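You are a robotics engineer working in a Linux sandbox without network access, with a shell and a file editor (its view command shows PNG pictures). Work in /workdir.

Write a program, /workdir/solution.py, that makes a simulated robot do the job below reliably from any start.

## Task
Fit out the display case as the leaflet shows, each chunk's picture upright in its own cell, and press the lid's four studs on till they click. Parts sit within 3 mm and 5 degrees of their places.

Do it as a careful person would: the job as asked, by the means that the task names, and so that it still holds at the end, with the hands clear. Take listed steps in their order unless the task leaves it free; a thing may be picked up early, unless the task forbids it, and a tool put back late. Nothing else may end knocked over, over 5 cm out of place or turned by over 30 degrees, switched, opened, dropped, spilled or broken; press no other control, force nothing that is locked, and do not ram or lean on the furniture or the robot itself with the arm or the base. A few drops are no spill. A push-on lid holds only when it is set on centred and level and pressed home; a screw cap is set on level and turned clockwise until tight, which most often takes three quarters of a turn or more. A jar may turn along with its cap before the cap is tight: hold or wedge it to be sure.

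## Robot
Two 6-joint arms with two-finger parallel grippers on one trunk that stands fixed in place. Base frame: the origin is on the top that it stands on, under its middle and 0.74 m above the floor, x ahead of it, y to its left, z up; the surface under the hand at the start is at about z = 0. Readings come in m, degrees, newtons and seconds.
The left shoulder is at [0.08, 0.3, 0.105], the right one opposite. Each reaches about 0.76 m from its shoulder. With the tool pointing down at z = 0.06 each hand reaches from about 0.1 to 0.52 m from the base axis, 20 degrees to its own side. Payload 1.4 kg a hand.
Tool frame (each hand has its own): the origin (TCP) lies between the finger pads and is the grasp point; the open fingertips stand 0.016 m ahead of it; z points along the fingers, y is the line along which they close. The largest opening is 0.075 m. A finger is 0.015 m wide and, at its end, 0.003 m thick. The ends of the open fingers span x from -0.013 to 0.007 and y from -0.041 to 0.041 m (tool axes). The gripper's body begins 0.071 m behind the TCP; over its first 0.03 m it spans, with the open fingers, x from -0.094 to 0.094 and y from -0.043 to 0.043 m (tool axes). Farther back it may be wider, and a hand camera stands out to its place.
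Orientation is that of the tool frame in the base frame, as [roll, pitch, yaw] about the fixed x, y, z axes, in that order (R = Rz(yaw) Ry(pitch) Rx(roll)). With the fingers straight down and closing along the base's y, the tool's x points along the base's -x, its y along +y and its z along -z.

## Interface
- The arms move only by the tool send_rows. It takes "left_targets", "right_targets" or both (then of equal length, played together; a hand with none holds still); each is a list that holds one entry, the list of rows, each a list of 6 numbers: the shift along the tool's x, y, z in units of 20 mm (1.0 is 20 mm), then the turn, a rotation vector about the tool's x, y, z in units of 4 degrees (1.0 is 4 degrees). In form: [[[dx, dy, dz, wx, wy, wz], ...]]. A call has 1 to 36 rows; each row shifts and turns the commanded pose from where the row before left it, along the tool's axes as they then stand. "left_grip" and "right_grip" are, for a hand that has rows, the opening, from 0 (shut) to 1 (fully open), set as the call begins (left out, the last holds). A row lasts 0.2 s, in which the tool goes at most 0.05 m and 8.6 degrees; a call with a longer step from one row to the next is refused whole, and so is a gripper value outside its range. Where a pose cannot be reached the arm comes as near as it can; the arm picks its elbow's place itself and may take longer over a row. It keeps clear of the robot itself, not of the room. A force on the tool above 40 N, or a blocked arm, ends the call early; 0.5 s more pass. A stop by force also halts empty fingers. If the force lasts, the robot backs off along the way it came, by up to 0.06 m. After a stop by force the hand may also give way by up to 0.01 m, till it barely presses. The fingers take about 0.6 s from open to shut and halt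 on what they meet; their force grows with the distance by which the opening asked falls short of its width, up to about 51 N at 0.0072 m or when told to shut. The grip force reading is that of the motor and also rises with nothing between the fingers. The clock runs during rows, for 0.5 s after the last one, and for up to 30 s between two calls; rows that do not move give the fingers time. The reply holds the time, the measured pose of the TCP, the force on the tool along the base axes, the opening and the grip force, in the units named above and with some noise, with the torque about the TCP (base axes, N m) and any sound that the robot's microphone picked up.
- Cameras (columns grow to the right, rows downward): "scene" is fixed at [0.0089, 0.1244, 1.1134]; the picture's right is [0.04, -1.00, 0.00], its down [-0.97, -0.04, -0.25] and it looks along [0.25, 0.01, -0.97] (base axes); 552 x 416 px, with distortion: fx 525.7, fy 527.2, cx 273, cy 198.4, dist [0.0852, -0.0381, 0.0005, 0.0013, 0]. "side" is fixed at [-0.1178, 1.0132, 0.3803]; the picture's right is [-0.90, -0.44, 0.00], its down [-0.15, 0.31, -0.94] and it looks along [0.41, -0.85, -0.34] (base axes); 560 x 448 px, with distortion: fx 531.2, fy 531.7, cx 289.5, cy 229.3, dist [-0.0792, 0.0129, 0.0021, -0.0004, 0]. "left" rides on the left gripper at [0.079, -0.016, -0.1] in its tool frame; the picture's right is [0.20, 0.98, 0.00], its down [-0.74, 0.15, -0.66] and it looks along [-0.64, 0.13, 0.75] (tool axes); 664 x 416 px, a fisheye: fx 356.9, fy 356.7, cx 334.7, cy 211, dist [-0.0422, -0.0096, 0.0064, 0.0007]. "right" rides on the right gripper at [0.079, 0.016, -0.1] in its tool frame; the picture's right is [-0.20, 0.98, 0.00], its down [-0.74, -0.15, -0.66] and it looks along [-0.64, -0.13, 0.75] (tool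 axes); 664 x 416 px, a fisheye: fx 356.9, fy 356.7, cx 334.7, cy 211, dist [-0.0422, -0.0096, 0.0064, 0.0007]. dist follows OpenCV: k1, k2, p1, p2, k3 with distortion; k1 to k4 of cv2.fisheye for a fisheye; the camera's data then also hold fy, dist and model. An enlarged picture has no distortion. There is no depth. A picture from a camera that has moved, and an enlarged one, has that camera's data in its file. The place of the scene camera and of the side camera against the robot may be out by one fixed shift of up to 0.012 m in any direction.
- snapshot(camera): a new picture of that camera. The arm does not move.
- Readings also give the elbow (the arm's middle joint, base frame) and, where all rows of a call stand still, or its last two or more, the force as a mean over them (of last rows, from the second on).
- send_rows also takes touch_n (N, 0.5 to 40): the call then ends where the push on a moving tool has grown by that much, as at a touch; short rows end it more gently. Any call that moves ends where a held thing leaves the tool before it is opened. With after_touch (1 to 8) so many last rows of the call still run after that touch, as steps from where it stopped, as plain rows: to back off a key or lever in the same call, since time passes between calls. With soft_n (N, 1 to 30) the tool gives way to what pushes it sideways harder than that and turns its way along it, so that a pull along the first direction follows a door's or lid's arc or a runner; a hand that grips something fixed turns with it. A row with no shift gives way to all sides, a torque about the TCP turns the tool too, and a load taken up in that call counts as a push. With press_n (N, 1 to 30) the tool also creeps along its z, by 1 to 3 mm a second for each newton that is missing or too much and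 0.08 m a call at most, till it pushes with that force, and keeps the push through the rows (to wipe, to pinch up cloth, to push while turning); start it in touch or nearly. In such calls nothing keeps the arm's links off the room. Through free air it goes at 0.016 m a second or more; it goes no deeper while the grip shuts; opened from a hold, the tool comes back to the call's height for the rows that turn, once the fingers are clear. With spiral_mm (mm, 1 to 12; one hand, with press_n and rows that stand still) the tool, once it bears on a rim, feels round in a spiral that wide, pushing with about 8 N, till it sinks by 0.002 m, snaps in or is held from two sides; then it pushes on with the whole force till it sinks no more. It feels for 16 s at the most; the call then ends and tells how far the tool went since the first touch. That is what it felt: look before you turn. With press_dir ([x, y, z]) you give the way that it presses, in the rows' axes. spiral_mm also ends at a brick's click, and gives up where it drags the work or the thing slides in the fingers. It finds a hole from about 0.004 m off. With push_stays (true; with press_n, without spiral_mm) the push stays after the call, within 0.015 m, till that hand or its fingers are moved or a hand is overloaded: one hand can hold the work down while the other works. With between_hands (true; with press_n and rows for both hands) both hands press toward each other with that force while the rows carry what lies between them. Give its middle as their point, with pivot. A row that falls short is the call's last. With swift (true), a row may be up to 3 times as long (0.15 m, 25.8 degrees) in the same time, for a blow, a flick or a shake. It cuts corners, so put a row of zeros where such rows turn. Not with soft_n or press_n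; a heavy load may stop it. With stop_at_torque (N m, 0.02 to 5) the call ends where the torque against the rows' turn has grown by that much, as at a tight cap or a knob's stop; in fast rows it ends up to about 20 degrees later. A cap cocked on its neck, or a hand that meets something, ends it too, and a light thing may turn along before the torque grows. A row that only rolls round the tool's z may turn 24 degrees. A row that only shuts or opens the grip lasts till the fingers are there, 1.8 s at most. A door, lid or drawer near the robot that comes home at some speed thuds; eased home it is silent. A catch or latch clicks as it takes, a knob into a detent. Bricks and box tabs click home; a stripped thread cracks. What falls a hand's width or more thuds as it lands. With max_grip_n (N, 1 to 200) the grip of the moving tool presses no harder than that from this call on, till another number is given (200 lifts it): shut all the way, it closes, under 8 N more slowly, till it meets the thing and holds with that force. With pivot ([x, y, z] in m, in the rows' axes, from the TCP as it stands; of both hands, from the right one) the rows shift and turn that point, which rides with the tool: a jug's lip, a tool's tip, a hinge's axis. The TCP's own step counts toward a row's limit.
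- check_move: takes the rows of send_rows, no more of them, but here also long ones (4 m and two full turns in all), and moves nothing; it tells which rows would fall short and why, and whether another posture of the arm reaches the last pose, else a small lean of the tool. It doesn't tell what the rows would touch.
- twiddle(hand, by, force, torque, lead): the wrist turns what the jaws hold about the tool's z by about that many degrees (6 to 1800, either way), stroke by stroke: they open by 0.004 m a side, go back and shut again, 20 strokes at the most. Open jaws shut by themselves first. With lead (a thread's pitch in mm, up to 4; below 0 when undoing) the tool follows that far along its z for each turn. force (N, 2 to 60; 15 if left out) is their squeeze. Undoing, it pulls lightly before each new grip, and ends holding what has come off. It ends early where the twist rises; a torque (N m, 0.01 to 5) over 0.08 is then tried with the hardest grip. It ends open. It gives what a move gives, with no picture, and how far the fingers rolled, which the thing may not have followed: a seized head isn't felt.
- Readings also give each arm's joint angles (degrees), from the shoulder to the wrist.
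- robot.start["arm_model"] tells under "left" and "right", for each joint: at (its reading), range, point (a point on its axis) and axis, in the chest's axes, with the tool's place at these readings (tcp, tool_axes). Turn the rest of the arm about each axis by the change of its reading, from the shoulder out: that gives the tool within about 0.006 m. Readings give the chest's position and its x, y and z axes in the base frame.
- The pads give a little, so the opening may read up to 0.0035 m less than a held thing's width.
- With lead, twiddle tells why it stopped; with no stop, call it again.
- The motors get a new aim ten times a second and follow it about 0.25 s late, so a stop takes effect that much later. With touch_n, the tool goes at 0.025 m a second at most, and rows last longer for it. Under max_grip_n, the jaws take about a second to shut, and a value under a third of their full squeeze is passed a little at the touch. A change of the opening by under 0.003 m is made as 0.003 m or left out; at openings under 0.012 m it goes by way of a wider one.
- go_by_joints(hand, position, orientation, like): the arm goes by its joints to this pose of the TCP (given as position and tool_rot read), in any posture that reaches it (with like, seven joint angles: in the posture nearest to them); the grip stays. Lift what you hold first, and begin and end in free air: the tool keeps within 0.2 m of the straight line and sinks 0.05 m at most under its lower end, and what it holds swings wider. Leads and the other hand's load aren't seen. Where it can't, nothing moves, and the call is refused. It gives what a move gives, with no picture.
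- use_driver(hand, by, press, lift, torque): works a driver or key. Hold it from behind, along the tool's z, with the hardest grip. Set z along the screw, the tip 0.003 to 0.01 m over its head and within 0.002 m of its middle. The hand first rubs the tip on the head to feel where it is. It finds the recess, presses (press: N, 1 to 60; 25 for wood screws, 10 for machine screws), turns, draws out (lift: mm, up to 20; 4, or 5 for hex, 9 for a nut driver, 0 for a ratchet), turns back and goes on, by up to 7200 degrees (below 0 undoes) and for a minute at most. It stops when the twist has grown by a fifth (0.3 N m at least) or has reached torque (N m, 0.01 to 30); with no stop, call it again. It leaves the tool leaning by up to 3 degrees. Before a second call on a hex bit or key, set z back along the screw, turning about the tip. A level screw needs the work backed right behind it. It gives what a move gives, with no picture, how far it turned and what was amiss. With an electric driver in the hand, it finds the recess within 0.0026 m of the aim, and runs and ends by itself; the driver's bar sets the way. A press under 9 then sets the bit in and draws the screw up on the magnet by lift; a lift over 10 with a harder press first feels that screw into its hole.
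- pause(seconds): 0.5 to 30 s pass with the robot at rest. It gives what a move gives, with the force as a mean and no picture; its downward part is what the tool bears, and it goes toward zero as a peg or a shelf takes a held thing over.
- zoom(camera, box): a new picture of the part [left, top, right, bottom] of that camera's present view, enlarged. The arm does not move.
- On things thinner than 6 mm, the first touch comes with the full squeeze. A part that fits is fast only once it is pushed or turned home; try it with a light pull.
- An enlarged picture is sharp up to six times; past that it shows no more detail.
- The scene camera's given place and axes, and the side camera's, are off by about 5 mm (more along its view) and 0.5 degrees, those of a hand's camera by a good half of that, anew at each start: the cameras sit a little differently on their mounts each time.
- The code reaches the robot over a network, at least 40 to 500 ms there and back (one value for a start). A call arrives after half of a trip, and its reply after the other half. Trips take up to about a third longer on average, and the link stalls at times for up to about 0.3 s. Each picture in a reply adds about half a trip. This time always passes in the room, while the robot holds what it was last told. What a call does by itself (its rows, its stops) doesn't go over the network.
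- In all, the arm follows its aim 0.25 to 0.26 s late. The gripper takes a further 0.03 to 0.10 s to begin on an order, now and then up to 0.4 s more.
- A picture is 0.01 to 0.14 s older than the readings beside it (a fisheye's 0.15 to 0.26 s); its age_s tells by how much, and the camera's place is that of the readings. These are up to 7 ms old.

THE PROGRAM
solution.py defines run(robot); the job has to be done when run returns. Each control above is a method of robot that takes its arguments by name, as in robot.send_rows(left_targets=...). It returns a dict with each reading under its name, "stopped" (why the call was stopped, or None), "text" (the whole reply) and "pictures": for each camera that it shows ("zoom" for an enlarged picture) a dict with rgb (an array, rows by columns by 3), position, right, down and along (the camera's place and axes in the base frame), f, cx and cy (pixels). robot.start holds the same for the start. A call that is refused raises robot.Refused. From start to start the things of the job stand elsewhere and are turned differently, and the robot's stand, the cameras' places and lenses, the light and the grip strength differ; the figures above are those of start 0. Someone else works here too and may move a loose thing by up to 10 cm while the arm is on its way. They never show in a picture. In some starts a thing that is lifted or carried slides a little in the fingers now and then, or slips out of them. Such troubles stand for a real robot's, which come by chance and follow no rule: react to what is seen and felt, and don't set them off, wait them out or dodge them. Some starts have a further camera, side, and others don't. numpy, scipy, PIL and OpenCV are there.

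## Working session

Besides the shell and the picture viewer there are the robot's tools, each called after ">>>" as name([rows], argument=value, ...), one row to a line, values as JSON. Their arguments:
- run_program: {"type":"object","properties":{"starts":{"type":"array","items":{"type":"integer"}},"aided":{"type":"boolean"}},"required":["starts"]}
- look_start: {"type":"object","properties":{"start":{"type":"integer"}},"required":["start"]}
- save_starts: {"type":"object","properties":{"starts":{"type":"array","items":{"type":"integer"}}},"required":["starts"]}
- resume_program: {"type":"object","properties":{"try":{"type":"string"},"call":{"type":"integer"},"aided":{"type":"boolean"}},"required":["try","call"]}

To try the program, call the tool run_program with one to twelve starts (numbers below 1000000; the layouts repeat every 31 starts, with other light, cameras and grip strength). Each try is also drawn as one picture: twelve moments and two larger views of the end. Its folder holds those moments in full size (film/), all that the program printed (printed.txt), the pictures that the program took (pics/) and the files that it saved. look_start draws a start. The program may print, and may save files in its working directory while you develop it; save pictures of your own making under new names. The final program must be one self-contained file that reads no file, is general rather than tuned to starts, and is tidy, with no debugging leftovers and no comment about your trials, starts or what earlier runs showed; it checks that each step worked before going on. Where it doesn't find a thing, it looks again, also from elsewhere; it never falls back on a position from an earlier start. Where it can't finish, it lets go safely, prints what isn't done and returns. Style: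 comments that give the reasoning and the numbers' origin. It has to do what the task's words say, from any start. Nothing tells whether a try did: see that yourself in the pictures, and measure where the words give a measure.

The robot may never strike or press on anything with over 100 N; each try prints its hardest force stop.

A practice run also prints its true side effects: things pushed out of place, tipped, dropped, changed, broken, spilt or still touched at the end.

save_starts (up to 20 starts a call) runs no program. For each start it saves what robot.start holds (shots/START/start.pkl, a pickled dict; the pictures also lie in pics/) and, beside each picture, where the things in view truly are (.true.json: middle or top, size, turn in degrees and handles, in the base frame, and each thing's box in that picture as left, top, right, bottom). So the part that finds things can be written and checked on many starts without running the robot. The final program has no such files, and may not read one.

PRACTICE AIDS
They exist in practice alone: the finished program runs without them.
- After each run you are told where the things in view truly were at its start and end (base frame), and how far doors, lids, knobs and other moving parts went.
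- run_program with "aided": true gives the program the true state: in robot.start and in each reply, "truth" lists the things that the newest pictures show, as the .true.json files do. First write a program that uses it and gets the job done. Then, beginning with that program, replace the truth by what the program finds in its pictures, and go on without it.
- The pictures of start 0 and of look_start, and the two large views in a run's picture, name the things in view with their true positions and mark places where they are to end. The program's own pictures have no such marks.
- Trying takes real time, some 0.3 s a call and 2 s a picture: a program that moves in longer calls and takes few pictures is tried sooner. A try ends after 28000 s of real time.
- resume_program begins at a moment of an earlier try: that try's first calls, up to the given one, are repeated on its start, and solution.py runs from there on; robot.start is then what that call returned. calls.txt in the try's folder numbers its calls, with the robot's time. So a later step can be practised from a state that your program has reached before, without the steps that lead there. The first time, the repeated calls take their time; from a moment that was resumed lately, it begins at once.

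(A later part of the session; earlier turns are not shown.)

```bash
cd /workdir && sed -n 1,400p src/90_job.py
```

```text
# ---------------------------------------------------------------- the job

DETOUR = 2.5        # the cost of putting a part down and taking it anew; a hand tilted by 22 degrees costs 1
BEARS = 9           # newtons; an upward force on a hand beyond this is more than its joints' friction

# How a divider is threaded in: one end is dipped and rubbed till it finds its slot; pushed to that slot's back, it sets
# the other end right. Key rows: number, shift lengthwise, each end's height over the rim (mm), how widely each is rubbed.
THREADING = np.array([(0, 0, 6, 6, 0, 0), (4, 2.5, 2, 12, 0, 0), (9, 2.5, -2, 9, 0.3, 0), (15, 2.5, -3, 8, 1, 0),
                      (24, 2.5, -4, 7, 1, 0), (28, 2, -7, 6, 0.3, 0), (35, -3, -7, 6, 0.3, 0), (38, -3.5, -7, 2, 0, 0),
                      (43, -4, -7, -2, 0, 0.3), (49, -4, -7, -3, 0, 1), (58, -4, -7, -4, 0, 1), (64, -1, -8, -8, 0, 0)])


class Job(Room):
    def __init__(self, robot):
        super().__init__(robot)
        self.case = case = Case(self.belief, "case", None)
        self.leaflet, self.rack = Leaflet(self.belief, "leaflet", LEAFLET), Rack(self.belief, "rack", None)
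        self.dividers = [LongDivider("long divider", case, pose(FLOOR * UP), self.rack, RACK_SEATS[0])]
        self.dividers += [ShortDivider(f"short divider {k}", case, standing(x * CELL_PITCH, 0, np.pi / 2, FLOOR),
                                       self.rack, RACK_SEATS[k]) for k, x in enumerate((0, -1, 1), 1)]
        self.chunks = [ChunkPart(colour, case, standing((k % 4 - 1.5) * CELL_PITCH, (0.5 - k // 4) * ROW_PITCH, 0, FLOOR))
                       for k, colour in enumerate(CHUNKS)]
        self.lid, self.studs = LidPart("lid", case, pose(RIM * UP)), []
        for k, place in enumerate(PINS, 1):
            pin = Pin(self.belief, "pin", PIN)
            pin.reset(case, pose(place), spread(0.2 * MM, 0.1 * DEG))
            self.studs.append(Stud(f"stud {k}", pin, pose(LID_THICKNESS * UP)))
        self.parts = self.dividers + self.chunks + [self.lid] + self.studs      # in the leaflet's order
        self.regroup()
        self.things = [self.case, self.leaflet, self.rack] + self.parts
        self.front_known = False

    def regroup(self):
        """A divider that is not being dealt with counts as a part of the rack or case that it stands in."""
        for holder, shape in (self.rack, rack_shape), (self.case, case_shape):
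            holder.shape = shape([(d.shape, d.local) for d in self.dividers if d.parent is holder and not d.known])

    # ---- finding things

    def survey(self):
        picture = self.overview()
        self.search([thing for thing in self.things if thing not in self.dividers], picture)
        if self.case.known:
            self.read_nameplate(picture)

    def search(self, wanted, picture, area=TABLE):
        """Find these things in a picture and, as long as any is missing, through the hands' cameras."""
        unseen = from_above(picture, 0, 0.03, np.clip(area, *self.mat))[0].reshape(-1, 3)
        for _ in range(15):
            wanted = [thing for thing in wanted if not self.find(thing, picture, area)]
            if not wanted or not len(unseen):
                break
            picture, shown = self.look_from_elsewhere(unseen)
            if picture is None:
                break
            self.take_bearings(picture, wanted)
            unseen = unseen[~shown]
        return not wanted

    def take_bearings(self, picture, missing):
        """A hand's camera may be degrees off. The known things in its view set it right, lest they be taken for missing ones."""
        for thing in [self.case, self.rack] + self.chunks + self.studs:
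            if thing.known and thing.parent is self.belief and thing not in missing:
                picture.T, points = self.cameras[picture.camera].T, carry(thing.T, thing.shape.spread_points(1, 0.03))
                covered = self.hidden(picture.camera, points, self.solids([thing], self.arms))
                if (picture.inside(picture.pixel(points), 20) & ~covered).mean() > (0.3 if thing is self.case else 0.7):
                    self.measure(thing, picture, spread(0.2 * MM, 0))

    def read_nameplate(self, picture):
        """Settle which long side is the front, if either shows well: the brass plate is yellower than the wood beside it."""
        picture.T, eye = self.cameras[picture.camera].T, (inverse(self.case.T) @ picture.T)[:3, 3]
        side = np.sign(eye[1])
        x = np.r_[np.arange(-38, 39, 2), np.arange(55, 94, 2), np.arange(-93, -54, 2)]
        points = carry(self.case.T, box(x, [72 * side], (14, 17, 20)))
        uv = picture.pixel(points)
        shows = picture.inside(uv) & ~self.hidden(picture.camera, points, self.solids([self.case], self.arms))
        plate = np.repeat(np.abs(x) < 45, 3)
        if unit(eye - [0, 0.072 * side, 0])[1] * side < 0.3 or min(shows[plate].mean(), shows[~plate].mean()) < 0.3:
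            return
        blue = tint(picture.sample(uv))[:, 1]
        yellower = np.median(blue[shows & ~plate]) - np.median(blue[shows & plate])
        trace("nameplate", picture.camera, side, yellower)
        self.front_known = yellower > 0.25 or abs(yellower) < 0.08
        if self.front_known and (yellower > 0.25) == (side > 0):
            self.case.local = self.case.local @ HALF_TURN
            self.belief.loosen(self.case, np.zeros((6, 6)), [-1, -1, 1, -1, -1, 1])

    def find_front(self):
        points = box(range(-75, 76, 15), (-72, 72), (17,))
        for _ in range(4):
            if self.front_known:
                return
            picture, shown = self.look_from_elsewhere(carry(self.case.T, points), np.outer(np.sign(points[:, 1]), self.case.T[:3, 1]))
            if picture is None:
                break
            if self.track(self.case, picture):
                self.read_nameplate(picture)
                points = points[~shown]
            else:
                self.find_again(self.case)
        if not self.front_known:
            raise Setback("the nameplate was not seen")

    def track(self, thing, picture):
        """Measure a thing where it is expected, or else a good way around there."""
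        slacks = (spread([size, size, 0], [0, 0, size / thing.shape.radius]) for size in (0.3 * MM, 8 * MM))
        return self.measure(thing, picture, *(in_own_axes(thing.T, slack) for slack in slacks))

    def find_again(self, thing):
        """Look for a thing that is not where it was: nearby first, then all over the table."""
        near = thing.surroundings()
        corners = block(near[:, 0], near[:, 1], (0, 0.04))
        for arm in self.arms:
            if not arm.load:
                self.park(arm, np.vstack([circle(share * (0.15 + thing.reach), 0) for share in (0.1, 0.25, 0.4, 0.6, 1)]) + thing.T[:3, 3])
        if not self.search([thing], self.close_up("scene", corners), near) and not self.search([thing], self.sharp_scene()):
            thing.handled = thing in self.parts         # something may have knocked it over
            raise Setback(f"the {thing.name} was not found")

    def sight(self, thing, picture):
        """Measure a thing on the table from the hand. If it has been moved, find it and have the step planned anew."""
        expected = thing.T
        if not self.track(thing, picture) and not self.find(thing, picture, thing.surroundings()):
            self.find_again(thing)
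            raise Setback(f"the {thing.name} was not where it had been")
        self.expect(thing, expected)

    def expect(self, thing, T):
        change = apart(T, thing.T)
        if length(change[:3]) > 0.025 or length(change[3:]) > 25 * DEG:
            raise Setback(f"the {thing.name} was not where it had been")

    # ---- choosing hand and grip

    def rate(self, part, arm, T, rise, gap):
        """For each of these tool poses, the cost of holding the part there and of getting there from above."""
        cost = arm.strain(T) + arm.strain(over(T, rise)) + arm.strain(shifted(T, rise * UP)) / 9
        able = np.flatnonzero(np.isfinite(cost))
        checks = [(T, 0.3 * MM, 3 * MM), (over(T, rise), 3 * MM, 0.02)]
        if isinstance(part.lie, Cornered):      # a little higher, the table no longer counts as the nearest thing
            checks.append((shifted(T, 0.01 * UP), 0, 0.011))
        for poses, least, plenty in checks if len(able) else ():
            room = self.clearance(arm, joints_for(arm.side, poses[able]), gap, without=[part], beside=[])
            cost[able] += np.where(room > least, 2 * np.maximum(1 - room / plenty, 0) ** 2, np.inf)
        return cost

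    def rise_of(self, part):
        return part.depth if part.handled else 0.02 if part.shape.radius > 0.05 else 0.004

    def seat_costs(self, part):
        """For each hand and each grip on the upright part, the cost of bringing it to its seat."""
        lie, costs = part.upright, []
        for arm in self.arms:
            seats = [part.seat] if part in self.studs else part.seats
            each = np.array([self.rate(part, arm, part.site.T @ seat @ lie.grips, part.depth, lie.width[1] + MM) for seat in seats])
            if part in self.studs:      # round, so any grip at the same tilt serves for all
                each = np.tile(each.reshape(len(part.seats), -1), len(part.seats))
            costs.append(each.min(0) + 0.5 * lie.costs)
        return np.array(costs)

    def onward_costs(self, part):
        """For each hand and each grip on a part as it lies, the cost of going on from there."""
        if isinstance(part.lie, Cornered):
            return np.zeros((2, len(part.lie.grips)))
        if isinstance(part.lie, Tipped):
            return np.array([[0 if part.lie.can_roll(grip) else np.inf for grip in part.lie.grips]] * 2)
        seating = self.seat_costs(part)
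        if part.lie is part.upright:
            return seating
        passing = [(taking_over(grip, part.upright.grips) + part.upright.costs).min() for grip in part.lie.grips]
        return passing + np.minimum(seating.min(1, keepdims=True)[::-1], DETOUR)        # the other hand then fits it

    def plan(self, part):
        """The hand, grip and opening to take a part with and, if it cannot well go on from there,
        the pose on the table to bring it to first: from there it is taken anew, by either hand. None if no grip fits."""
        best, least = None, np.inf
        for lie, opening, cost in part.ways_to_take():
            if cost < least:
                taking = np.array([self.rate(part, arm, part.T @ lie.grips, self.rise_of(part), opening) for arm in self.arms]) + lie.costs
                if cost + taking.min() < least:
                    best, least = (lie, opening, taking), cost + taking.min()
        if not best:
            return None
        lie, opening, taking = best
        part.lie = lie
        onward = self.onward_costs(part)
        direct = taking + onward
        relay = direct.min() > taking.min() + DETOUR and self.relay(
            part, (lie.T @ lie.grips, taking), (lie.T @ lie.grips, onward + lie.costs), direct.min() - DETOUR)
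        if not relay and np.isinf(direct.min()):
            raise Setback(f"no hand can bring the {part.name} to its seat")
        k, g, spot = relay or (*np.unravel_index(direct.argmin(), direct.shape), None)
        trace("plan", part.name, "at", part.T[:3, 3], "taking %.2f direct %.2f" % (taking[k, g], direct.min()), self.arms[k].side, "tilt %.0f" % (180 - lean_of(part.T @ lie.grips[g]) / DEG), None if spot is None else spot[:2, 3])
        return self.arms[k], lie.grips[g], opening, spot @ lie.T if relay else None

    def relay(self, part, leaving, retaking, bound=np.inf):
        """The cheapest hand, grip and spot on the mat to leave a part at for taking it anew, if any is under the bound.
        Each of the two is given as tool poses over the spot, and their costs so far for each hand."""
        if np.isinf(leaving[1].min() + retaking[1].min()):
            return None
        spots, crowding = self.free_spots(part)
        rough, best = crowding.copy(), None
        for grips, costs in leaving, retaking:
            useful = costs < costs.min() + 1.0
            rough += np.hstack([arm.strain(spots[:, None] @ grips[some]) + cost[some]
                                for arm, some, cost in zip(self.arms, useful, costs)]).min(1)
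        for count, s in enumerate(np.argsort(rough)[:150]):
            if rough[s] >= bound or (count > 8 and bound < rough[s] + 0.5):
                break
            first, second = (costs + [self.rate(part, arm, spots[s] @ grips, 0.02, part.lie.opening) for arm in self.arms]
                             for grips, costs in (leaving, retaking))
            if first.min() + second.min() + crowding[s] < bound:
                bound, best = first.min() + second.min() + crowding[s], (*np.unravel_index(first.argmin(), first.shape), spots[s])
        return best

    def free_spots(self, part):
        """Poses on the mat where a part could be put down, and a cost for being near other things or far off."""
        turns = range(0, 360, 30) if part not in self.studs else range(0, 360, 45)
        spots = np.array([standing(x, y, yaw * DEG) for x in np.arange(0.15, 0.5, 0.035)
                          for y in np.arange(-0.49, 0.6, 0.035) for yaw in turns])
        way = np.linalg.norm(spots[:, None, :2, 3] - [part.T[:2, 3], self.case.T[:2, 3]], axis=2)
        foot = np.unique((carry(part.lie.T, part.shape.spread_points(1, 0.035)) * [1, 1, 0]).round(6), axis=0) + 2 * MM * UP
        points = foot @ spots[:, :3, :3].transpose(0, 2, 1) + spots[:, None, :3, 3]
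        room = np.minimum(points[..., :2] - self.mat[0], self.mat[1] - points[..., :2]).min((1, 2))
        for shape, T in self.solids([part]):
            near = (room > 0.02) & (np.linalg.norm(spots[:, :3, 3] - carry(T, shape.middle), axis=1) < shape.radius + part.shape.radius + 0.05)
            room[near] = np.minimum(room[near], shape.clearance(T, points[near]).min(1))
        free = room > 0.02
        return spots[free], (np.maximum(1 - room / 0.05, 0) + 0.5 * way.sum(1))[free]

    # ---- taking, handing over and putting down

    def take(self, arm, part, grip, opening):
        lie, rise = part.lie, self.rise_of(part)
        self.travel(arm, joints_for(arm.side, over(part.T @ grip, rise)), opening)
        self.sight_part(arm, part)
        # A second look with the fingertips just above the part leaves only a short way to go blind.
        T = part.T @ grip
        clear = carry(lie.T, part.shape.corners)[:, 2].max() + 8 * MM - ((lie.T @ grip)[2, 3] - 0.016)
        near = shifted(T, min(rise, clear) * UP + max(clear - rise, 0) * T[:3, 2] / T[2, 2])
        arm.move(near)
        self.sight_part(arm, part)
        if part in self.studs:
            self.track(part, self.close_up(arm.side, carry(part.T, STUD.corners)))
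        T = part.T @ grip
        arm.move(shifted(T, min(rise, clear) * UP), T, step=0.008)
        held = self.close_on(arm, part, lie, grip)
        arm.withdraw(rise)
        if not held:
            raise Setback(f"the fingers missed the {part.name}")

    def close_on(self, arm, part, lie, grip):
        """Shut the fingers on a part. If they do not meet it, they open again."""
        T, opening = part.T @ grip, arm.gap
        if arm.bearing < BEARS and length(apart(arm.T, T)[:3]) > 1.2 * MM:
            arm.move(T)
        for _ in range(4):
            if arm.bearing > BEARS:     # the fingertips have come down on the mat
                arm.move(shifted(arm.T, 1.5 * MM * UP))
        trace("at grasp", apart(arm.T, T) / U_)
        arm.grip(0)
        part.handled = True
        if not lie.width[0] - 2 * MM < arm.gap < lie.width[1] + 2 * MM:
            arm.grip(opening)
            self.belief.loosen(part, in_own_axes(part.T, spread([5 * MM, 5 * MM, 0], [0, 0, 0.1])))
            return False
        part.ride_on(arm)
        arm.load, part.lie, part.shape, part.fitted = part, lie, lie.shape, False
        part.settle_in(inverse(grip))
        return True

    def sight_part(self, arm, part):
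        picture = self.picture(arm.side)
        if part.parent is not self.belief:
            self.sight(self.rack if part.parent is self.rack else self.case, picture)
        self.sight(part, picture)
        if part.in_doubt:       # from afar, the ways in which a part may lie look much alike
            T = part.T
            if part in self.studs:
                picture = self.close_up(arm.side, carry(T, STUD.spread_points(1.8)))
            self.choose(part, [(picture, *guess) for guess in [(T, part.lie, DEG), *part.lies_at(T @ inverse(part.lie.T))]])
            part.in_doubt = False
            self.expect(part, T)

    def see_load(self, arm, picture):
        """Measure how the part lies in the hand, where it may have slid. Where the fingers hide it, their gap must do."""
        part = arm.load
        if arm.has_lost_load():
            raise Setback(f"the {part.name} has slipped from the hand")
        own = adjoint(inverse(part.local))
        self.measure(part, picture, *(own @ spread(np.array([size, 0.1, size]) * MM, np.array([0.1, 1.2 * size, 0.1]) * DEG) @ own.T
                                      for size in (0.5, 4)))
        trace("in hand", part.name, as_six(part.local) / U_)

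    def put_down(self, arm, rest):
        part = arm.load
        self.travel(arm, joints_for(arm.side, over(rest @ inverse(part.local), 0.02)))
        self.see_load(arm, self.picture(arm.side))
        T = rest @ inverse(part.local)
        arm.move(shifted(T, 0.02 * UP), shifted(T, 3 * MM * UP), step=0.008, free=False)
        self.press(arm, 2)
        arm.grip(part.lie.opening)
        arm.load, off = None, apart(rest, part.T) * [1, 1, 0, 0, 0, 1]
        part.rest_at(advanced(rest, off), 2 * MM, 2 * MM / part.shape.radius)
        part.known = part.lie is part.upright
        arm.withdraw(0.02)

    def set_aside(self, arm):
        """Put down what a hand holds where it can best go on to its seat; a tipped part is rolled over, if it can be."""
        part, grip = arm.load, inverse(arm.load.local)
        only_this = np.array([[0 if one is arm else np.inf] for one in self.arms])
        retaking = part.upright.grips, np.minimum(self.seat_costs(part), 20) + part.upright.costs
        rests = [part.lie.rolled(grip)] * 3 if isinstance(part.lie, Tipped) else []
        for rest in rests + [part.lie.T] * 3:
            jutting = max(MM - carry(rest @ grip, finger_corners(part.lie.opening, 1)[0])[:, 2].min(), 0)
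            relay = self.relay(part, (shifted(rest @ grip, (jutting + MM) * UP)[None], only_this), retaking)
            if relay and self.may_go(arm, relay[2] @ rest @ grip):
                return self.put_down(arm, relay[2] @ rest)
        raise Setback(f"there is no spot to put the {part.name} on")

    def drag_clear(self, part):
        """Draw a part that lies too close to something for any grip into the open, under the shut fingertips."""
        lie, height = part.lie, carry(part.lie.T, part.shape.corners)[:, 2].max() * UP
        costs = np.array([self.rate(part, arm, shifted(part.T, height) @ lie.grips, 0.03, 0) + 3 * lie.costs for arm in self.arms])
        k, g = np.unravel_index(costs.argmin(), costs.shape)
        if np.isinf(costs[k, g]):       # half hidden and from afar, it may have seemed to lie where it does not
            picture, _ = self.look_from_elsewhere(carry(part.T, part.shape.corners))
            part.known = picture is not None and self.find(part, picture, part.surroundings())
            raise Setback(f"no hand can reach the {part.name}")
        arm, in_doubt = self.arms[k], part.in_doubt
        self.travel(arm, joints_for(arm.side, over(shifted(part.T, height) @ lie.grips[g], 0.03)), lie.opening)
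        self.sight_part(arm, part)
        if in_doubt:            # seen from close by, it may turn out to have room after all
            return
        ways = np.vstack([circle(far * MM, 0, 16) for far in (5, 10, 15, 22, 30)])
        points = carry(part.T, part.shape.spread_points(1)) + ways[:, None] + 0.014 * UP
        room = np.min([np.minimum(shape.clearance(T, points), 0.02) for shape, T in self.solids([part])], 0)
        way = ways[np.argmin(((0.02 - room) ** 2).mean(1))]
        T = shifted(part.T, height) @ lie.grips[g]
        arm.move(shifted(T, 0.03 * UP), shifted(T, 4 * MM * UP), step=0.008, gap=0)
        self.press(arm, 2)
        self.press(arm, 2, arm.commands_near([shifted(arm.T, share * way) for share in np.linspace(0.1, 1.1, 12)]))
        trace("dragged", way / MM, apart(T, arm.T) / U_)
        part.rest_at(shifted(part.T, way), 0.01, 0.2)
        part.known = False
        arm.withdraw(0.03)

    def meeting(self, giver):
        """A pose in the air to hold a part out in, and the grip with which the other hand is to take it there."""
        part, taker, back = giver.load, self.other(giver), pose(-0.08 * UP)
        draws = np.random.default_rng(0).uniform([0.18, -0.15, 0.13, -np.pi, -0.9, -1.5], [0.48, 0.15, 0.3, np.pi, 0.9, 1.5], (20000, 6))
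        poses = np.tile(np.eye(4), (len(draws), 1, 1))
        poses[:, :3, 3], poses[:, :3, :3] = draws[:, :3], about(2, draws[:, 3]) @ about(1, draws[:, 4]) @ about(0, draws[:, 5])

        def cost(arm, T):       # a camera that looks down sees the part against the mat
            return arm.strain(T) + arm.strain(T @ back) + 2 * (T @ arm.camera.local)[..., 2, 2]

        giving = cost(giver, poses @ inverse(part.local)) + 3 * draws[:, 2]
        poses, giving, grips = poses[np.argsort(giving)[:2000]], np.sort(giving)[:2000], part.upright.grips
        seating = np.minimum(self.seat_costs(part)[self.arms.index(taker)], 2 * DETOUR) + part.upright.costs
        costs = giving[:, None] + cost(taker, poses[:, None] @ grips) + seating + taking_over(inverse(part.local), grips)
        for index in np.argsort(costs, None)[:min(600, np.isfinite(costs).sum())]:
            T, grip = poses[index // len(grips)], grips[index % len(grips)]
            gives, takes = joints_for(giver.side, T @ inverse(part.local)), joints_for(taker.side, T @ grip @ [np.eye(4), back])
            if (self.clearance(taker, takes, part.upright.opening, without=[part], beside=giver.solids(gives)) > [0.007, 0.02]).all():
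                if self.clearance(giver, gives[None], giver.gap, (part, part.local), beside=[])[0] > 0.025:
                    trace("meeting", costs.ravel()[index], as_six(T) / U_, gives / DEG, takes[0] / DEG)
                    return gives, takes[1], grip
        raise Setback(f"the hands cannot meet to pass the {part.name}")

    def hand_over(self, giver):
        """Pass a divider that is held by its edges to the other hand, which takes it by its faces."""
        part, taker = giver.load, self.other(giver)
        gives, waits, grip = self.meeting(giver)
        self.travel(giver, gives)
        self.see_load(giver, self.picture(giver.side))
        self.travel(taker, waits, 0.03)
        try:
            for back in 0.06, 0.035, 0:
                if not self.measure(part, self.picture(taker.side), spread(0.5 * MM, 0.5 * DEG), spread(3 * MM, 3 * DEG)):
                    giver.shunned.append(gives)
                    raise Setback(f"the {taker.side} hand did not see the {part.name}")
                taker.move(part.T @ grip @ pose(-max(back, 0.03) * UP), part.T @ grip @ pose(-back * UP), step=0.008)
            if not self.close_on(taker, part, part.upright, grip):
                raise Setback(f"the fingers missed the {part.name}")
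            giver.load = None
            giver.grip(part.flat.opening)
        finally:
            free = taker if giver.load else giver
            free.move(free.T @ pose(-0.07 * UP))
        return taker

    def fetch(self, part):
        """Get a part into a hand that can bring it to its seat."""
        for _ in range(24):
            arm = self.hand_of(part)
            if arm in self.arms and part.lie is part.upright:
                return arm
            if arm in self.arms and part in self.dividers:
                return self.hand_over(arm)
```

```bash
cd /workdir && sed -n 400,790p src/90_job.py
```

```text
                return self.hand_over(arm)
            if arm in self.arms:
                self.set_aside(arm)
            if not part.known:
                self.find_again(part)
            plan = self.plan(part)
            if not plan:
                self.drag_clear(part)
                continue
            arm, grip, opening, rest = plan
            T = np.array([at @ grip for at in (part.T, rest) if at is not None])
            if self.may_go(arm, *T, *over(T, self.rise_of(part))):
                self.take(arm, part, grip, opening)
                if rest is not None:
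                    self.put_down(arm, rest)
        raise Setback(f"no grip on the {part.name} served")

    # ---- fitting

    def tool_at(self, part, seat, height=0.0):
        return part.site.T @ shifted(seat, height * UP) @ inverse(part.local)

    def off_seat(self, part, seat):
        """How far each corner of a part is from its place (n x 3, in the case's axes)."""
        return carry(inverse(part.site.T) @ part.T, part.shape.corners) - carry(seat, part.shape.corners)

    def see_both(self, arm):
        """Measure the case and the held part. A stud has but a millimetre to spare, so it and its pin are enlarged."""
        part, picture = arm.load, self.picture(arm.side)
        self.sight(self.case, picture)
        if part in self.studs:
            picture = self.close_up(arm.side, np.vstack([carry(T, STUD.corners) for T in (part.T, part.site.T)]))
            self.measure(part.site, picture, spread([MM, MM, 0], 0))
        self.see_load(arm, picture)

    def line_up(self, arm, seat, height, tolerance):
        """Hold the part that high over its seat, looking and correcting until it is within the tolerance."""
        part = arm.load
        for attempt in range(6):
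            arm.settle(self.tool_at(part, seat, height))
            self.see_both(arm)
            off = self.off_seat(part, seat)
            trace("line up", as_six(inverse(seat) @ inverse(part.site.T) @ part.T) / U_, np.abs(off[:, :2]).max() / MM)
            if np.abs(off[:, :2]).max() < tolerance + attempt * 0.25 * MM:
                return
        raise Setback(f"the {part.name} could not be lined up")

    def bring(self, arm):
        """Carry the held part to over the handiest of its seats."""
        part, costs = arm.load, []
        for seat in part.seats:
            T = np.array([self.tool_at(part, seat), over(self.tool_at(part, seat), part.depth)])
            costs.append(arm.strain(T).sum())
            if np.isfinite(costs[-1]):
                room = self.clearance(arm, joints_for(arm.side, T), arm.gap + 4 * MM, without=[part], beside=[])
                costs[-1] += 2 * (np.maximum(1 - room / [3 * MM, 0.02], 0) ** 2).sum()
        for k in np.argsort(costs):
            T = self.tool_at(part, part.seats[k])
            if costs[k] < 16 and self.may_go(arm, T, over(T, part.depth)):
                self.travel(arm, joints_for(arm.side, over(T, part.depth)))
                self.see_both(arm)
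                return part.seats[k]
        raise Setback(f"the {part.name} cannot be fitted as it is held")

    def press(self, arm, force, commands=(), **options):
        """Push straight down with this force. A firm push winds the soft joints up, so that the hand would spring
        aside as it lets go and jolt the light case; at a stop by touch, the robot takes that strain off them."""
        down = unit((inverse(arm.command) @ arm.commands_near([shifted(arm.T, -5 * MM * UP)])[0])[:3, 3])
        arm.send([*commands] + [arm.command] * (3 if commands else 7), press_n=force, press_dir=down.tolist(), **options)
        if force > 4:
            arm.send([arm.command @ pose(k * MM * down) for k in range(1, 13)], touch_n=0.5)

    def wiggle(self, arm, size, rows, sink=0.0):
        """Commands that rub the held part's ends to and fro, each at its own pace, so that each passes over
        its slot or pin. The joints' friction swallows up to 2 mm of each stroke."""
        part, poses = arm.load, []
        for k in range(1, rows + 1):
            one, other, lengthwise = size * min((k + 3) / 16, 1, (rows - k) / 4) * np.sin(np.array([1.57, 1.1, 0.45]) * k)
            change = standing(lengthwise, (one + other) / 2, (one - other) / (2 * part.shape.high[0]), -sink * (k / rows) ** 0.6)
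            poses.append(part.T @ change @ inverse(part.local))
        self.case.loosen([MM, MM, 0], [0, 0, 0.3 * DEG])
        return arm.commands_near(poses)

    def threading(self, arm, seat, size):
        """Commands that lead a divider into its slots, the end nearer to the hand first."""
        part, poses = arm.load, []
        end, span = -np.sign(inverse(part.local)[0, 3]), 2 * part.shape.high[0]
        for k in range(1, int(THREADING[-1, 0]) + 1):
            along, *heights = (np.interp(k, THREADING[:, 0], keys) * MM for keys in THREADING.T[1:4])
            swings = [np.interp(k, THREADING[:, 0], keys) * size * np.sin(1.25 * k) for keys in THREADING.T[4:]]
            T = standing(end * along, np.mean(swings), end * (swings[1] - swings[0]) / span, DIVIDER_HEIGHT + np.mean(heights))
            poses.append(self.tool_at(part, seat @ T @ pose(R=about(1, end * (heights[0] - heights[1]) / span))))
        self.case.loosen([MM, MM, 0], [0, 0, 0.3 * DEG])
        return arm.commands_near(poses)

    def let_go(self, arm):
        part = arm.load
        part.ride_on(part.site)         # before the hand comes free and springs aside
        arm.load = None
        arm.grip(arm.gap + 6 * MM if part in self.dividers + self.chunks else part.lie.opening)
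        part.loosen(MM, MM / part.shape.radius)
        if part in self.chunks:
            part.assume(self.case, part.seat, [0.1, 0.1, 0.1 * MM], [0.1 * DEG, 0.1 * DEG, 1.0])
        arm.withdraw(part.depth)

    def height_over(self, part, seat):
        return self.off_seat(part, seat)[:, 2].mean()

    def slot_in(self, arm, seat):
        """A divider goes into its slots with half a millimetre to spare."""
        divider = arm.load
        for size in np.array([3, 3.5, 4, 5]) * MM:
            self.line_up(arm, seat, DIVIDER_HEIGHT + 6 * MM, 1.2 * MM)
            arm.send(self.threading(arm, seat, size))
            trace("shallow", as_six(inverse(seat) @ inverse(self.case.T) @ divider.T) / U_)
            self.press(arm, 4, self.wiggle(arm, 1.5 * MM, 18))
            self.see_both(arm)
            trace("after wiggle", as_six(inverse(seat) @ inverse(self.case.T) @ divider.T) / U_)
            if self.height_over(divider, seat) < 8 * MM:        # with one end stuck on the rim, it would be 14 mm
                return self.press(arm, 12)
            self.level(arm, seat @ pose((0, 6 * MM, DIVIDER_HEIGHT)))
        raise Setback(f"the {divider.name} did not go down into its slots")

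    def level(self, arm, rest):
        """Press a divider that may have tipped in the fingers down just beside its seat, where it comes to lie level."""
        part = arm.load
        sunk = max(-self.height_over(part, rest), 0) + 5 * MM
        arm.move(shifted(arm.T, 2 * sunk * UP), self.tool_at(part, rest, sunk), step=0.008)
        self.press(arm, 6, [arm.command] * 12)
        part.loosen([MM, 0, 2 * MM], [0, 6 * DEG, 0])
        trace("level", as_six(inverse(rest) @ inverse(self.case.T) @ part.T) / U_)
        part.assume(part.site, rest, [0.1, 0.1, 0.3 * MM], [1.0, 0.1 * DEG, 1.0])
        arm.move(shifted(arm.T, 6 * MM * UP))

    def set_in(self, arm, seat):
        """Lower a chunk into its cell. If it drifts as it touches down, aim off by that and try again."""
        part, drift = arm.load, np.zeros(3)
        arm.move(self.tool_at(part, seat, part.depth))
        self.see_both(arm)
        arm.move(self.tool_at(part, seat, part.depth), self.tool_at(part, seat, 6 * MM))
        for _ in range(3):
            self.line_up(arm, shifted(seat, -drift), 2.5 * MM, 1 * MM)
            self.press(arm, 2)
            if abs(self.height_over(part, seat)) > 6 * MM:
                break
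            part.loosen([0, 0, MM], 0)          # the floor tells its height better than the size of its picture does
            part.assume(self.case, seat, [0.1, 0.1, 0.2 * MM], 1.0)
            self.see_both(arm)
            off = self.off_seat(part, seat) * [1, 1, 0]
            trace("down", as_six(inverse(seat) @ inverse(part.site.T) @ part.T) / U_)
            if np.abs(off).max() < 1.3 * MM:
                return
            drift += 0.6 * off.mean(0)
        if np.abs(self.off_seat(part, seat)).max() > 3 * MM:
            raise Setback(f"the {part.name} did not come down on its place")

    def lay_on(self, arm, seat):
        """Rub the lid about on the pins till its holes find them, and no longer: over them, it would shake the case."""
        for size in np.array([1.5, 2, 2.5, 3.5]) * MM:
            self.line_up(arm, seat, PIN_TOP - RIM + 6 * MM, 1.2 * MM)
            arm.move(self.tool_at(self.lid, seat, PIN_TOP - RIM + 2 * MM), free=False)
            arm.send(self.wiggle(arm, size, 36, sink=8 * MM))
            trace("shallow", as_six(inverse(seat) @ inverse(self.case.T) @ self.lid.T) / U_)
            self.press(arm, 4)
            trace("pressed", as_six(inverse(seat) @ inverse(self.case.T) @ self.lid.T) / U_)
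            if self.height_over(self.lid, seat) > 3.3 * MM:     # with one end stuck on top of its pins, it would be 6 mm
                self.press(arm, 4, self.wiggle(arm, 1.5 * MM, 18))
            self.see_both(arm)
            trace("after wiggle", as_six(inverse(seat) @ inverse(self.case.T) @ self.lid.T) / U_)
            if self.height_over(self.lid, seat) < 3.3 * MM:
                return
            arm.move(shifted(arm.T, 0.02 * UP), step=0.008)     # higher up, the sheet's edges stand out against the mat again
            self.see_both(arm)
        raise Setback("the lid did not go down over its pins")

    def has_clicked(self, part):
        """The studs go on in their order, so the clicks heard so far tell which are home."""
        return part in self.studs[:max(sum(arm.clicks for arm in self.arms), 0)]

    def click_on(self, arm, seat):
        """On top of its pin a stud stands 7.5 mm over its seat; slipped over it, 2.5 mm. Either is known to about 2 mm."""
        stud = arm.load
        for _ in range(3):
            arm.move(self.tool_at(stud, seat, 0.028))       # from this high, all of the pin shows
            self.see_both(arm)
            self.line_up(arm, seat, 0.012, 0.5 * MM)
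            arm.move(self.tool_at(stud, seat, 0.009), free=False)
            self.press(arm, 3, [arm.command] * 12)
            trace("touch", as_six(inverse(seat) @ inverse(stud.site.T) @ stud.T) / U_)
            if self.height_over(stud, seat) > 4.5 * MM:
                self.press(arm, 8, spiral_mm=6)         # the soft joints swallow half of that width
                self.case.loosen([2 * MM, 2 * MM, 0], [0, 0, 0.6 * DEG])
            trace("sought", as_six(inverse(seat) @ inverse(stud.site.T) @ stud.T) / U_)
            if self.height_over(stud, seat) < 5 * MM or self.has_clicked(stud):
                return self.press(arm, 20)          # pushed much harder, it slides in the fingers
            arm.move(shifted(arm.T, 0.012 * UP))
        raise Setback(f"the {stud.name} did not go over its pin")

    def press_home(self, stud):
        """Press a stud that needs more than a grip can give with the shut fingertips, as upright as may be."""
        tools = stud.site.T @ stud.seat @ stud.lie.grips
        costs = np.array([self.rate(stud, arm, tools, stud.depth, 0) + 3 * stud.lie.costs for arm in self.arms])
        k, g = np.unravel_index(costs.argmin(), costs.shape)
        if np.isinf(costs[k, g]):
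            stud.fitted = False
            raise Setback(f"no hand can press the {stud.name}")
        arm, R = self.arms[k], tools[g, :3, :3]
        # Their lowest edge goes on the stud's middle. Leaning by over 17 degrees it would skid off, so then
        # their end faces go on the stud's rim.
        low = np.clip(-60 * R[2, 0], -4.5, 4.5)
        tip = np.array([0.5 + low, 0, 15.5] if abs(R[2, 0]) < 0.3 else [0.75 - low, 0, 17.5]) * MM

        def tool(height):
            return pose(carry(stud.site.T @ stud.seat, (0.016 + height) * UP) - R @ tip, R)

        self.travel(arm, joints_for(arm.side, tool(0.03)), 0)
        self.sight_part(arm, stud)
        if length(apart(stud.site.T, stud.T)[:2]) > 8 * MM or stud.lie is not stud.upright:
            stud.fitted = False
            raise Setback(f"the {stud.name} is not on its pin")
        for _ in range(2):
            arm.settle(tool(9 * MM))
            self.sight(self.case, self.picture(arm.side))
        self.press(arm, 4)
        trace("thumb", apart(tool(0), arm.T) / U_)
        for leeway in 4 * MM, 7 * MM:
            if not self.has_clicked(stud) and length(apart(tool(2 * MM), arm.T)[:3]) < leeway:
                self.press(arm, 30)
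        arm.move(shifted(arm.T, 0.03 * UP))
        if not self.has_clicked(stud):
            arm.shunned.append(joints_for(arm.side, tools[g]))
            raise Setback(f"the {stud.name} did not click")

    def lid_is_down(self, picture, seat):
        """From above its height shows poorly, so see whether it fits better down on the rim or up on the pins."""
        fits = []
        for height, slack in (0, 1.5 * MM), (PIN_TOP - RIM, 8 * MM):
            cov = spread([slack, slack, MM], [0.5 * DEG, 0.5 * DEG, slack / 0.2])
            self.lid.reset(self.case, shifted(seat, height * UP), cov)
            fits.append(self.fit(self.lid, picture, cov))
        down, up = fits
        return down.share > 0.55 and down.count > up.count

    def check_seated(self, arm, part, seat):
        picture = self.picture(arm.side)
        self.sight(self.case, picture)
        if part is self.lid:
            sits = self.lid_is_down(picture, seat)
        else:       # the hand has felt a divider or stud go home, so a poor view of them is no cause for doubt
            seen = self.track(part, picture) or part not in self.chunks
            sits = self.has_clicked(part) or (seen and (np.abs(self.off_seat(part, seat)) < part.tolerance).all())
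        trace("left", self, part, seat)
        if not sits:
            raise Setback(f"the {part.name} does not sit in its place")

    def place(self, part):
        if part in self.dividers and part.parent is self.rack:
            part.known = True
            self.regroup()
        arm = self.fetch(part)
        if part is self.lid:                # its edges show well only against the bare mat
            self.see_load(arm, self.picture(arm.side))
        seat = self.bring(arm)
        if part in self.dividers:
            self.slot_in(arm, seat)
        elif part in self.chunks:
            self.set_in(arm, seat)
        elif part is self.lid:
            self.lay_on(arm, seat)
        else:
            self.click_on(arm, seat)
        self.let_go(arm)
        self.check_seated(arm, part, seat)
        part.fitted = True
        if part not in self.chunks:         # its seat holds it more exactly than it can be seen
            part.reset(part.site, seat, spread([0.3 * MM, 0.3 * MM, 2 * MM if part in self.studs else 0], 0.2 * DEG))
        if part in self.dividers:
            part.known = False
            self.regroup()

    def inspect_chunks(self):
        """Look the chunks over; one that has strayed from its place no longer counts as fitted. The limits are the task's
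        3 mm and 5 degrees less my error of measuring and, while the lid is off, less a little for what is yet to come."""
        unseen, limit = list(self.chunks), (2.7 if self.lid.fitted else 2.4) * MM
        for _ in range(3):
            picture, shown = self.look_from_elsewhere(np.array([carry(chunk.T, CHUNK_HEIGHT * UP) for chunk in unseen]))
            if picture is None:
                return
            self.sight(self.case, picture)
            for chunk in list(itertools.compress(unseen, shown)):
                chunk.loosen([2 * MM, 2 * MM, 0], [0, 0, 2 * DEG])
                if self.track(chunk, picture):
                    unseen.remove(chunk)
                    off = apart(chunk.seat, chunk.local)
                    trace("inspected", chunk.name, off / U_)
                    chunk.fitted = length(off[:2]) < limit and abs(off[5]) < 4.5 * DEG
                elif not self.lid.fitted:       # through the lid, glare may hide it
                    chunk.fitted = False
            if not unseen:
                return

    def lift_lid(self):
        self.set_aside(self.fetch(self.lid))

    def close_case(self):
        """The chunks stand loose, and a jolt as the lid goes on may shift them. So they are looked over before and after."""
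        for attempt in range(4):
            if attempt:
                self.persist(self.lift_lid)
            self.persist(self.inspect_chunks)
            for part in self.chunks + [self.lid]:
                self.persist(self.install, part)
            self.persist(self.inspect_chunks)
            if all(chunk.fitted for chunk in self.chunks):
                return

    def install(self, part):
        part.fitted &= part.parent is part.site         # unless it has been found elsewhere since
        if not part.fitted and not self.has_clicked(part):
            self.place(part)
        if part in self.studs and not self.has_clicked(part):
            self.press_home(part)

    # ---- getting over setbacks

    def back_off(self):
        """Raise the hands, and note if one has lost what it held."""
        for arm in self.arms:
            if arm.has_lost_load():
                arm.load.rest_at(standing(*arm.load.T[:2, 3]), 0.1, 1.0, arm.load.upright)
                arm.load.known, arm.load = False, None
            if arm.T[2, 3] < CARRY_HEIGHT - 0.02:
                with contextlib.suppress(Setback):
                    arm.withdraw(0.03)

    def persist(self, step, *args):
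        """Try a step again after each setback; after every second one, with the part gripped anew."""
        for attempt in range(16):
            try:
                if attempt:
                    self.back_off()
                for arm in self.arms:
                    if arm.load and attempt % 2 == 0:
                        self.set_aside(arm)
                return step(*args)
            except (Setback, self.robot.Refused) as setback:
                reason = str(setback)
                trace("setback", reason, self)
        raise Setback(reason)

    def work(self):
        self.calibrate_scene_camera(self.lenses["scene"])
        for arm in self.arms:
            self.calibrate_camera(arm)
        self.persist(self.survey)
        self.persist(self.find_front)
        for part in self.dividers + self.chunks:
            self.persist(self.install, part)
        self.close_case()
        for stud in self.studs:
            self.persist(self.install, stud)
        self.persist(self.inspect_chunks)

    def finish(self):
        """Let go of anything still held, fold the arms away, and tell what is left to do."""
        for arm in self.arms:
            with contextlib.suppress(Setback):
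                self.persist(self.park, arm)
            if arm.load:        # no spot was found for it, so it is lowered gently onto whatever is below
                for _ in range(4):
                    self.press(arm, 2, [arm.command] * 30)
                arm.grip(arm.load.lie.opening)
                arm.load = None
                self.back_off()
        return [part.name for part in self.parts if not (self.has_clicked(part) if part in self.studs else part.fitted)]


def run(robot):
    job = Job(robot)
    try:
        job.work()
    except Setback as setback:
        print(f"Giving up: {setback}.")
        job.back_off()
    undone = job.finish()
    print("Not fitted: " + ", ".join(undone) if undone else "The display case is fitted out and its studs have clicked.")
```

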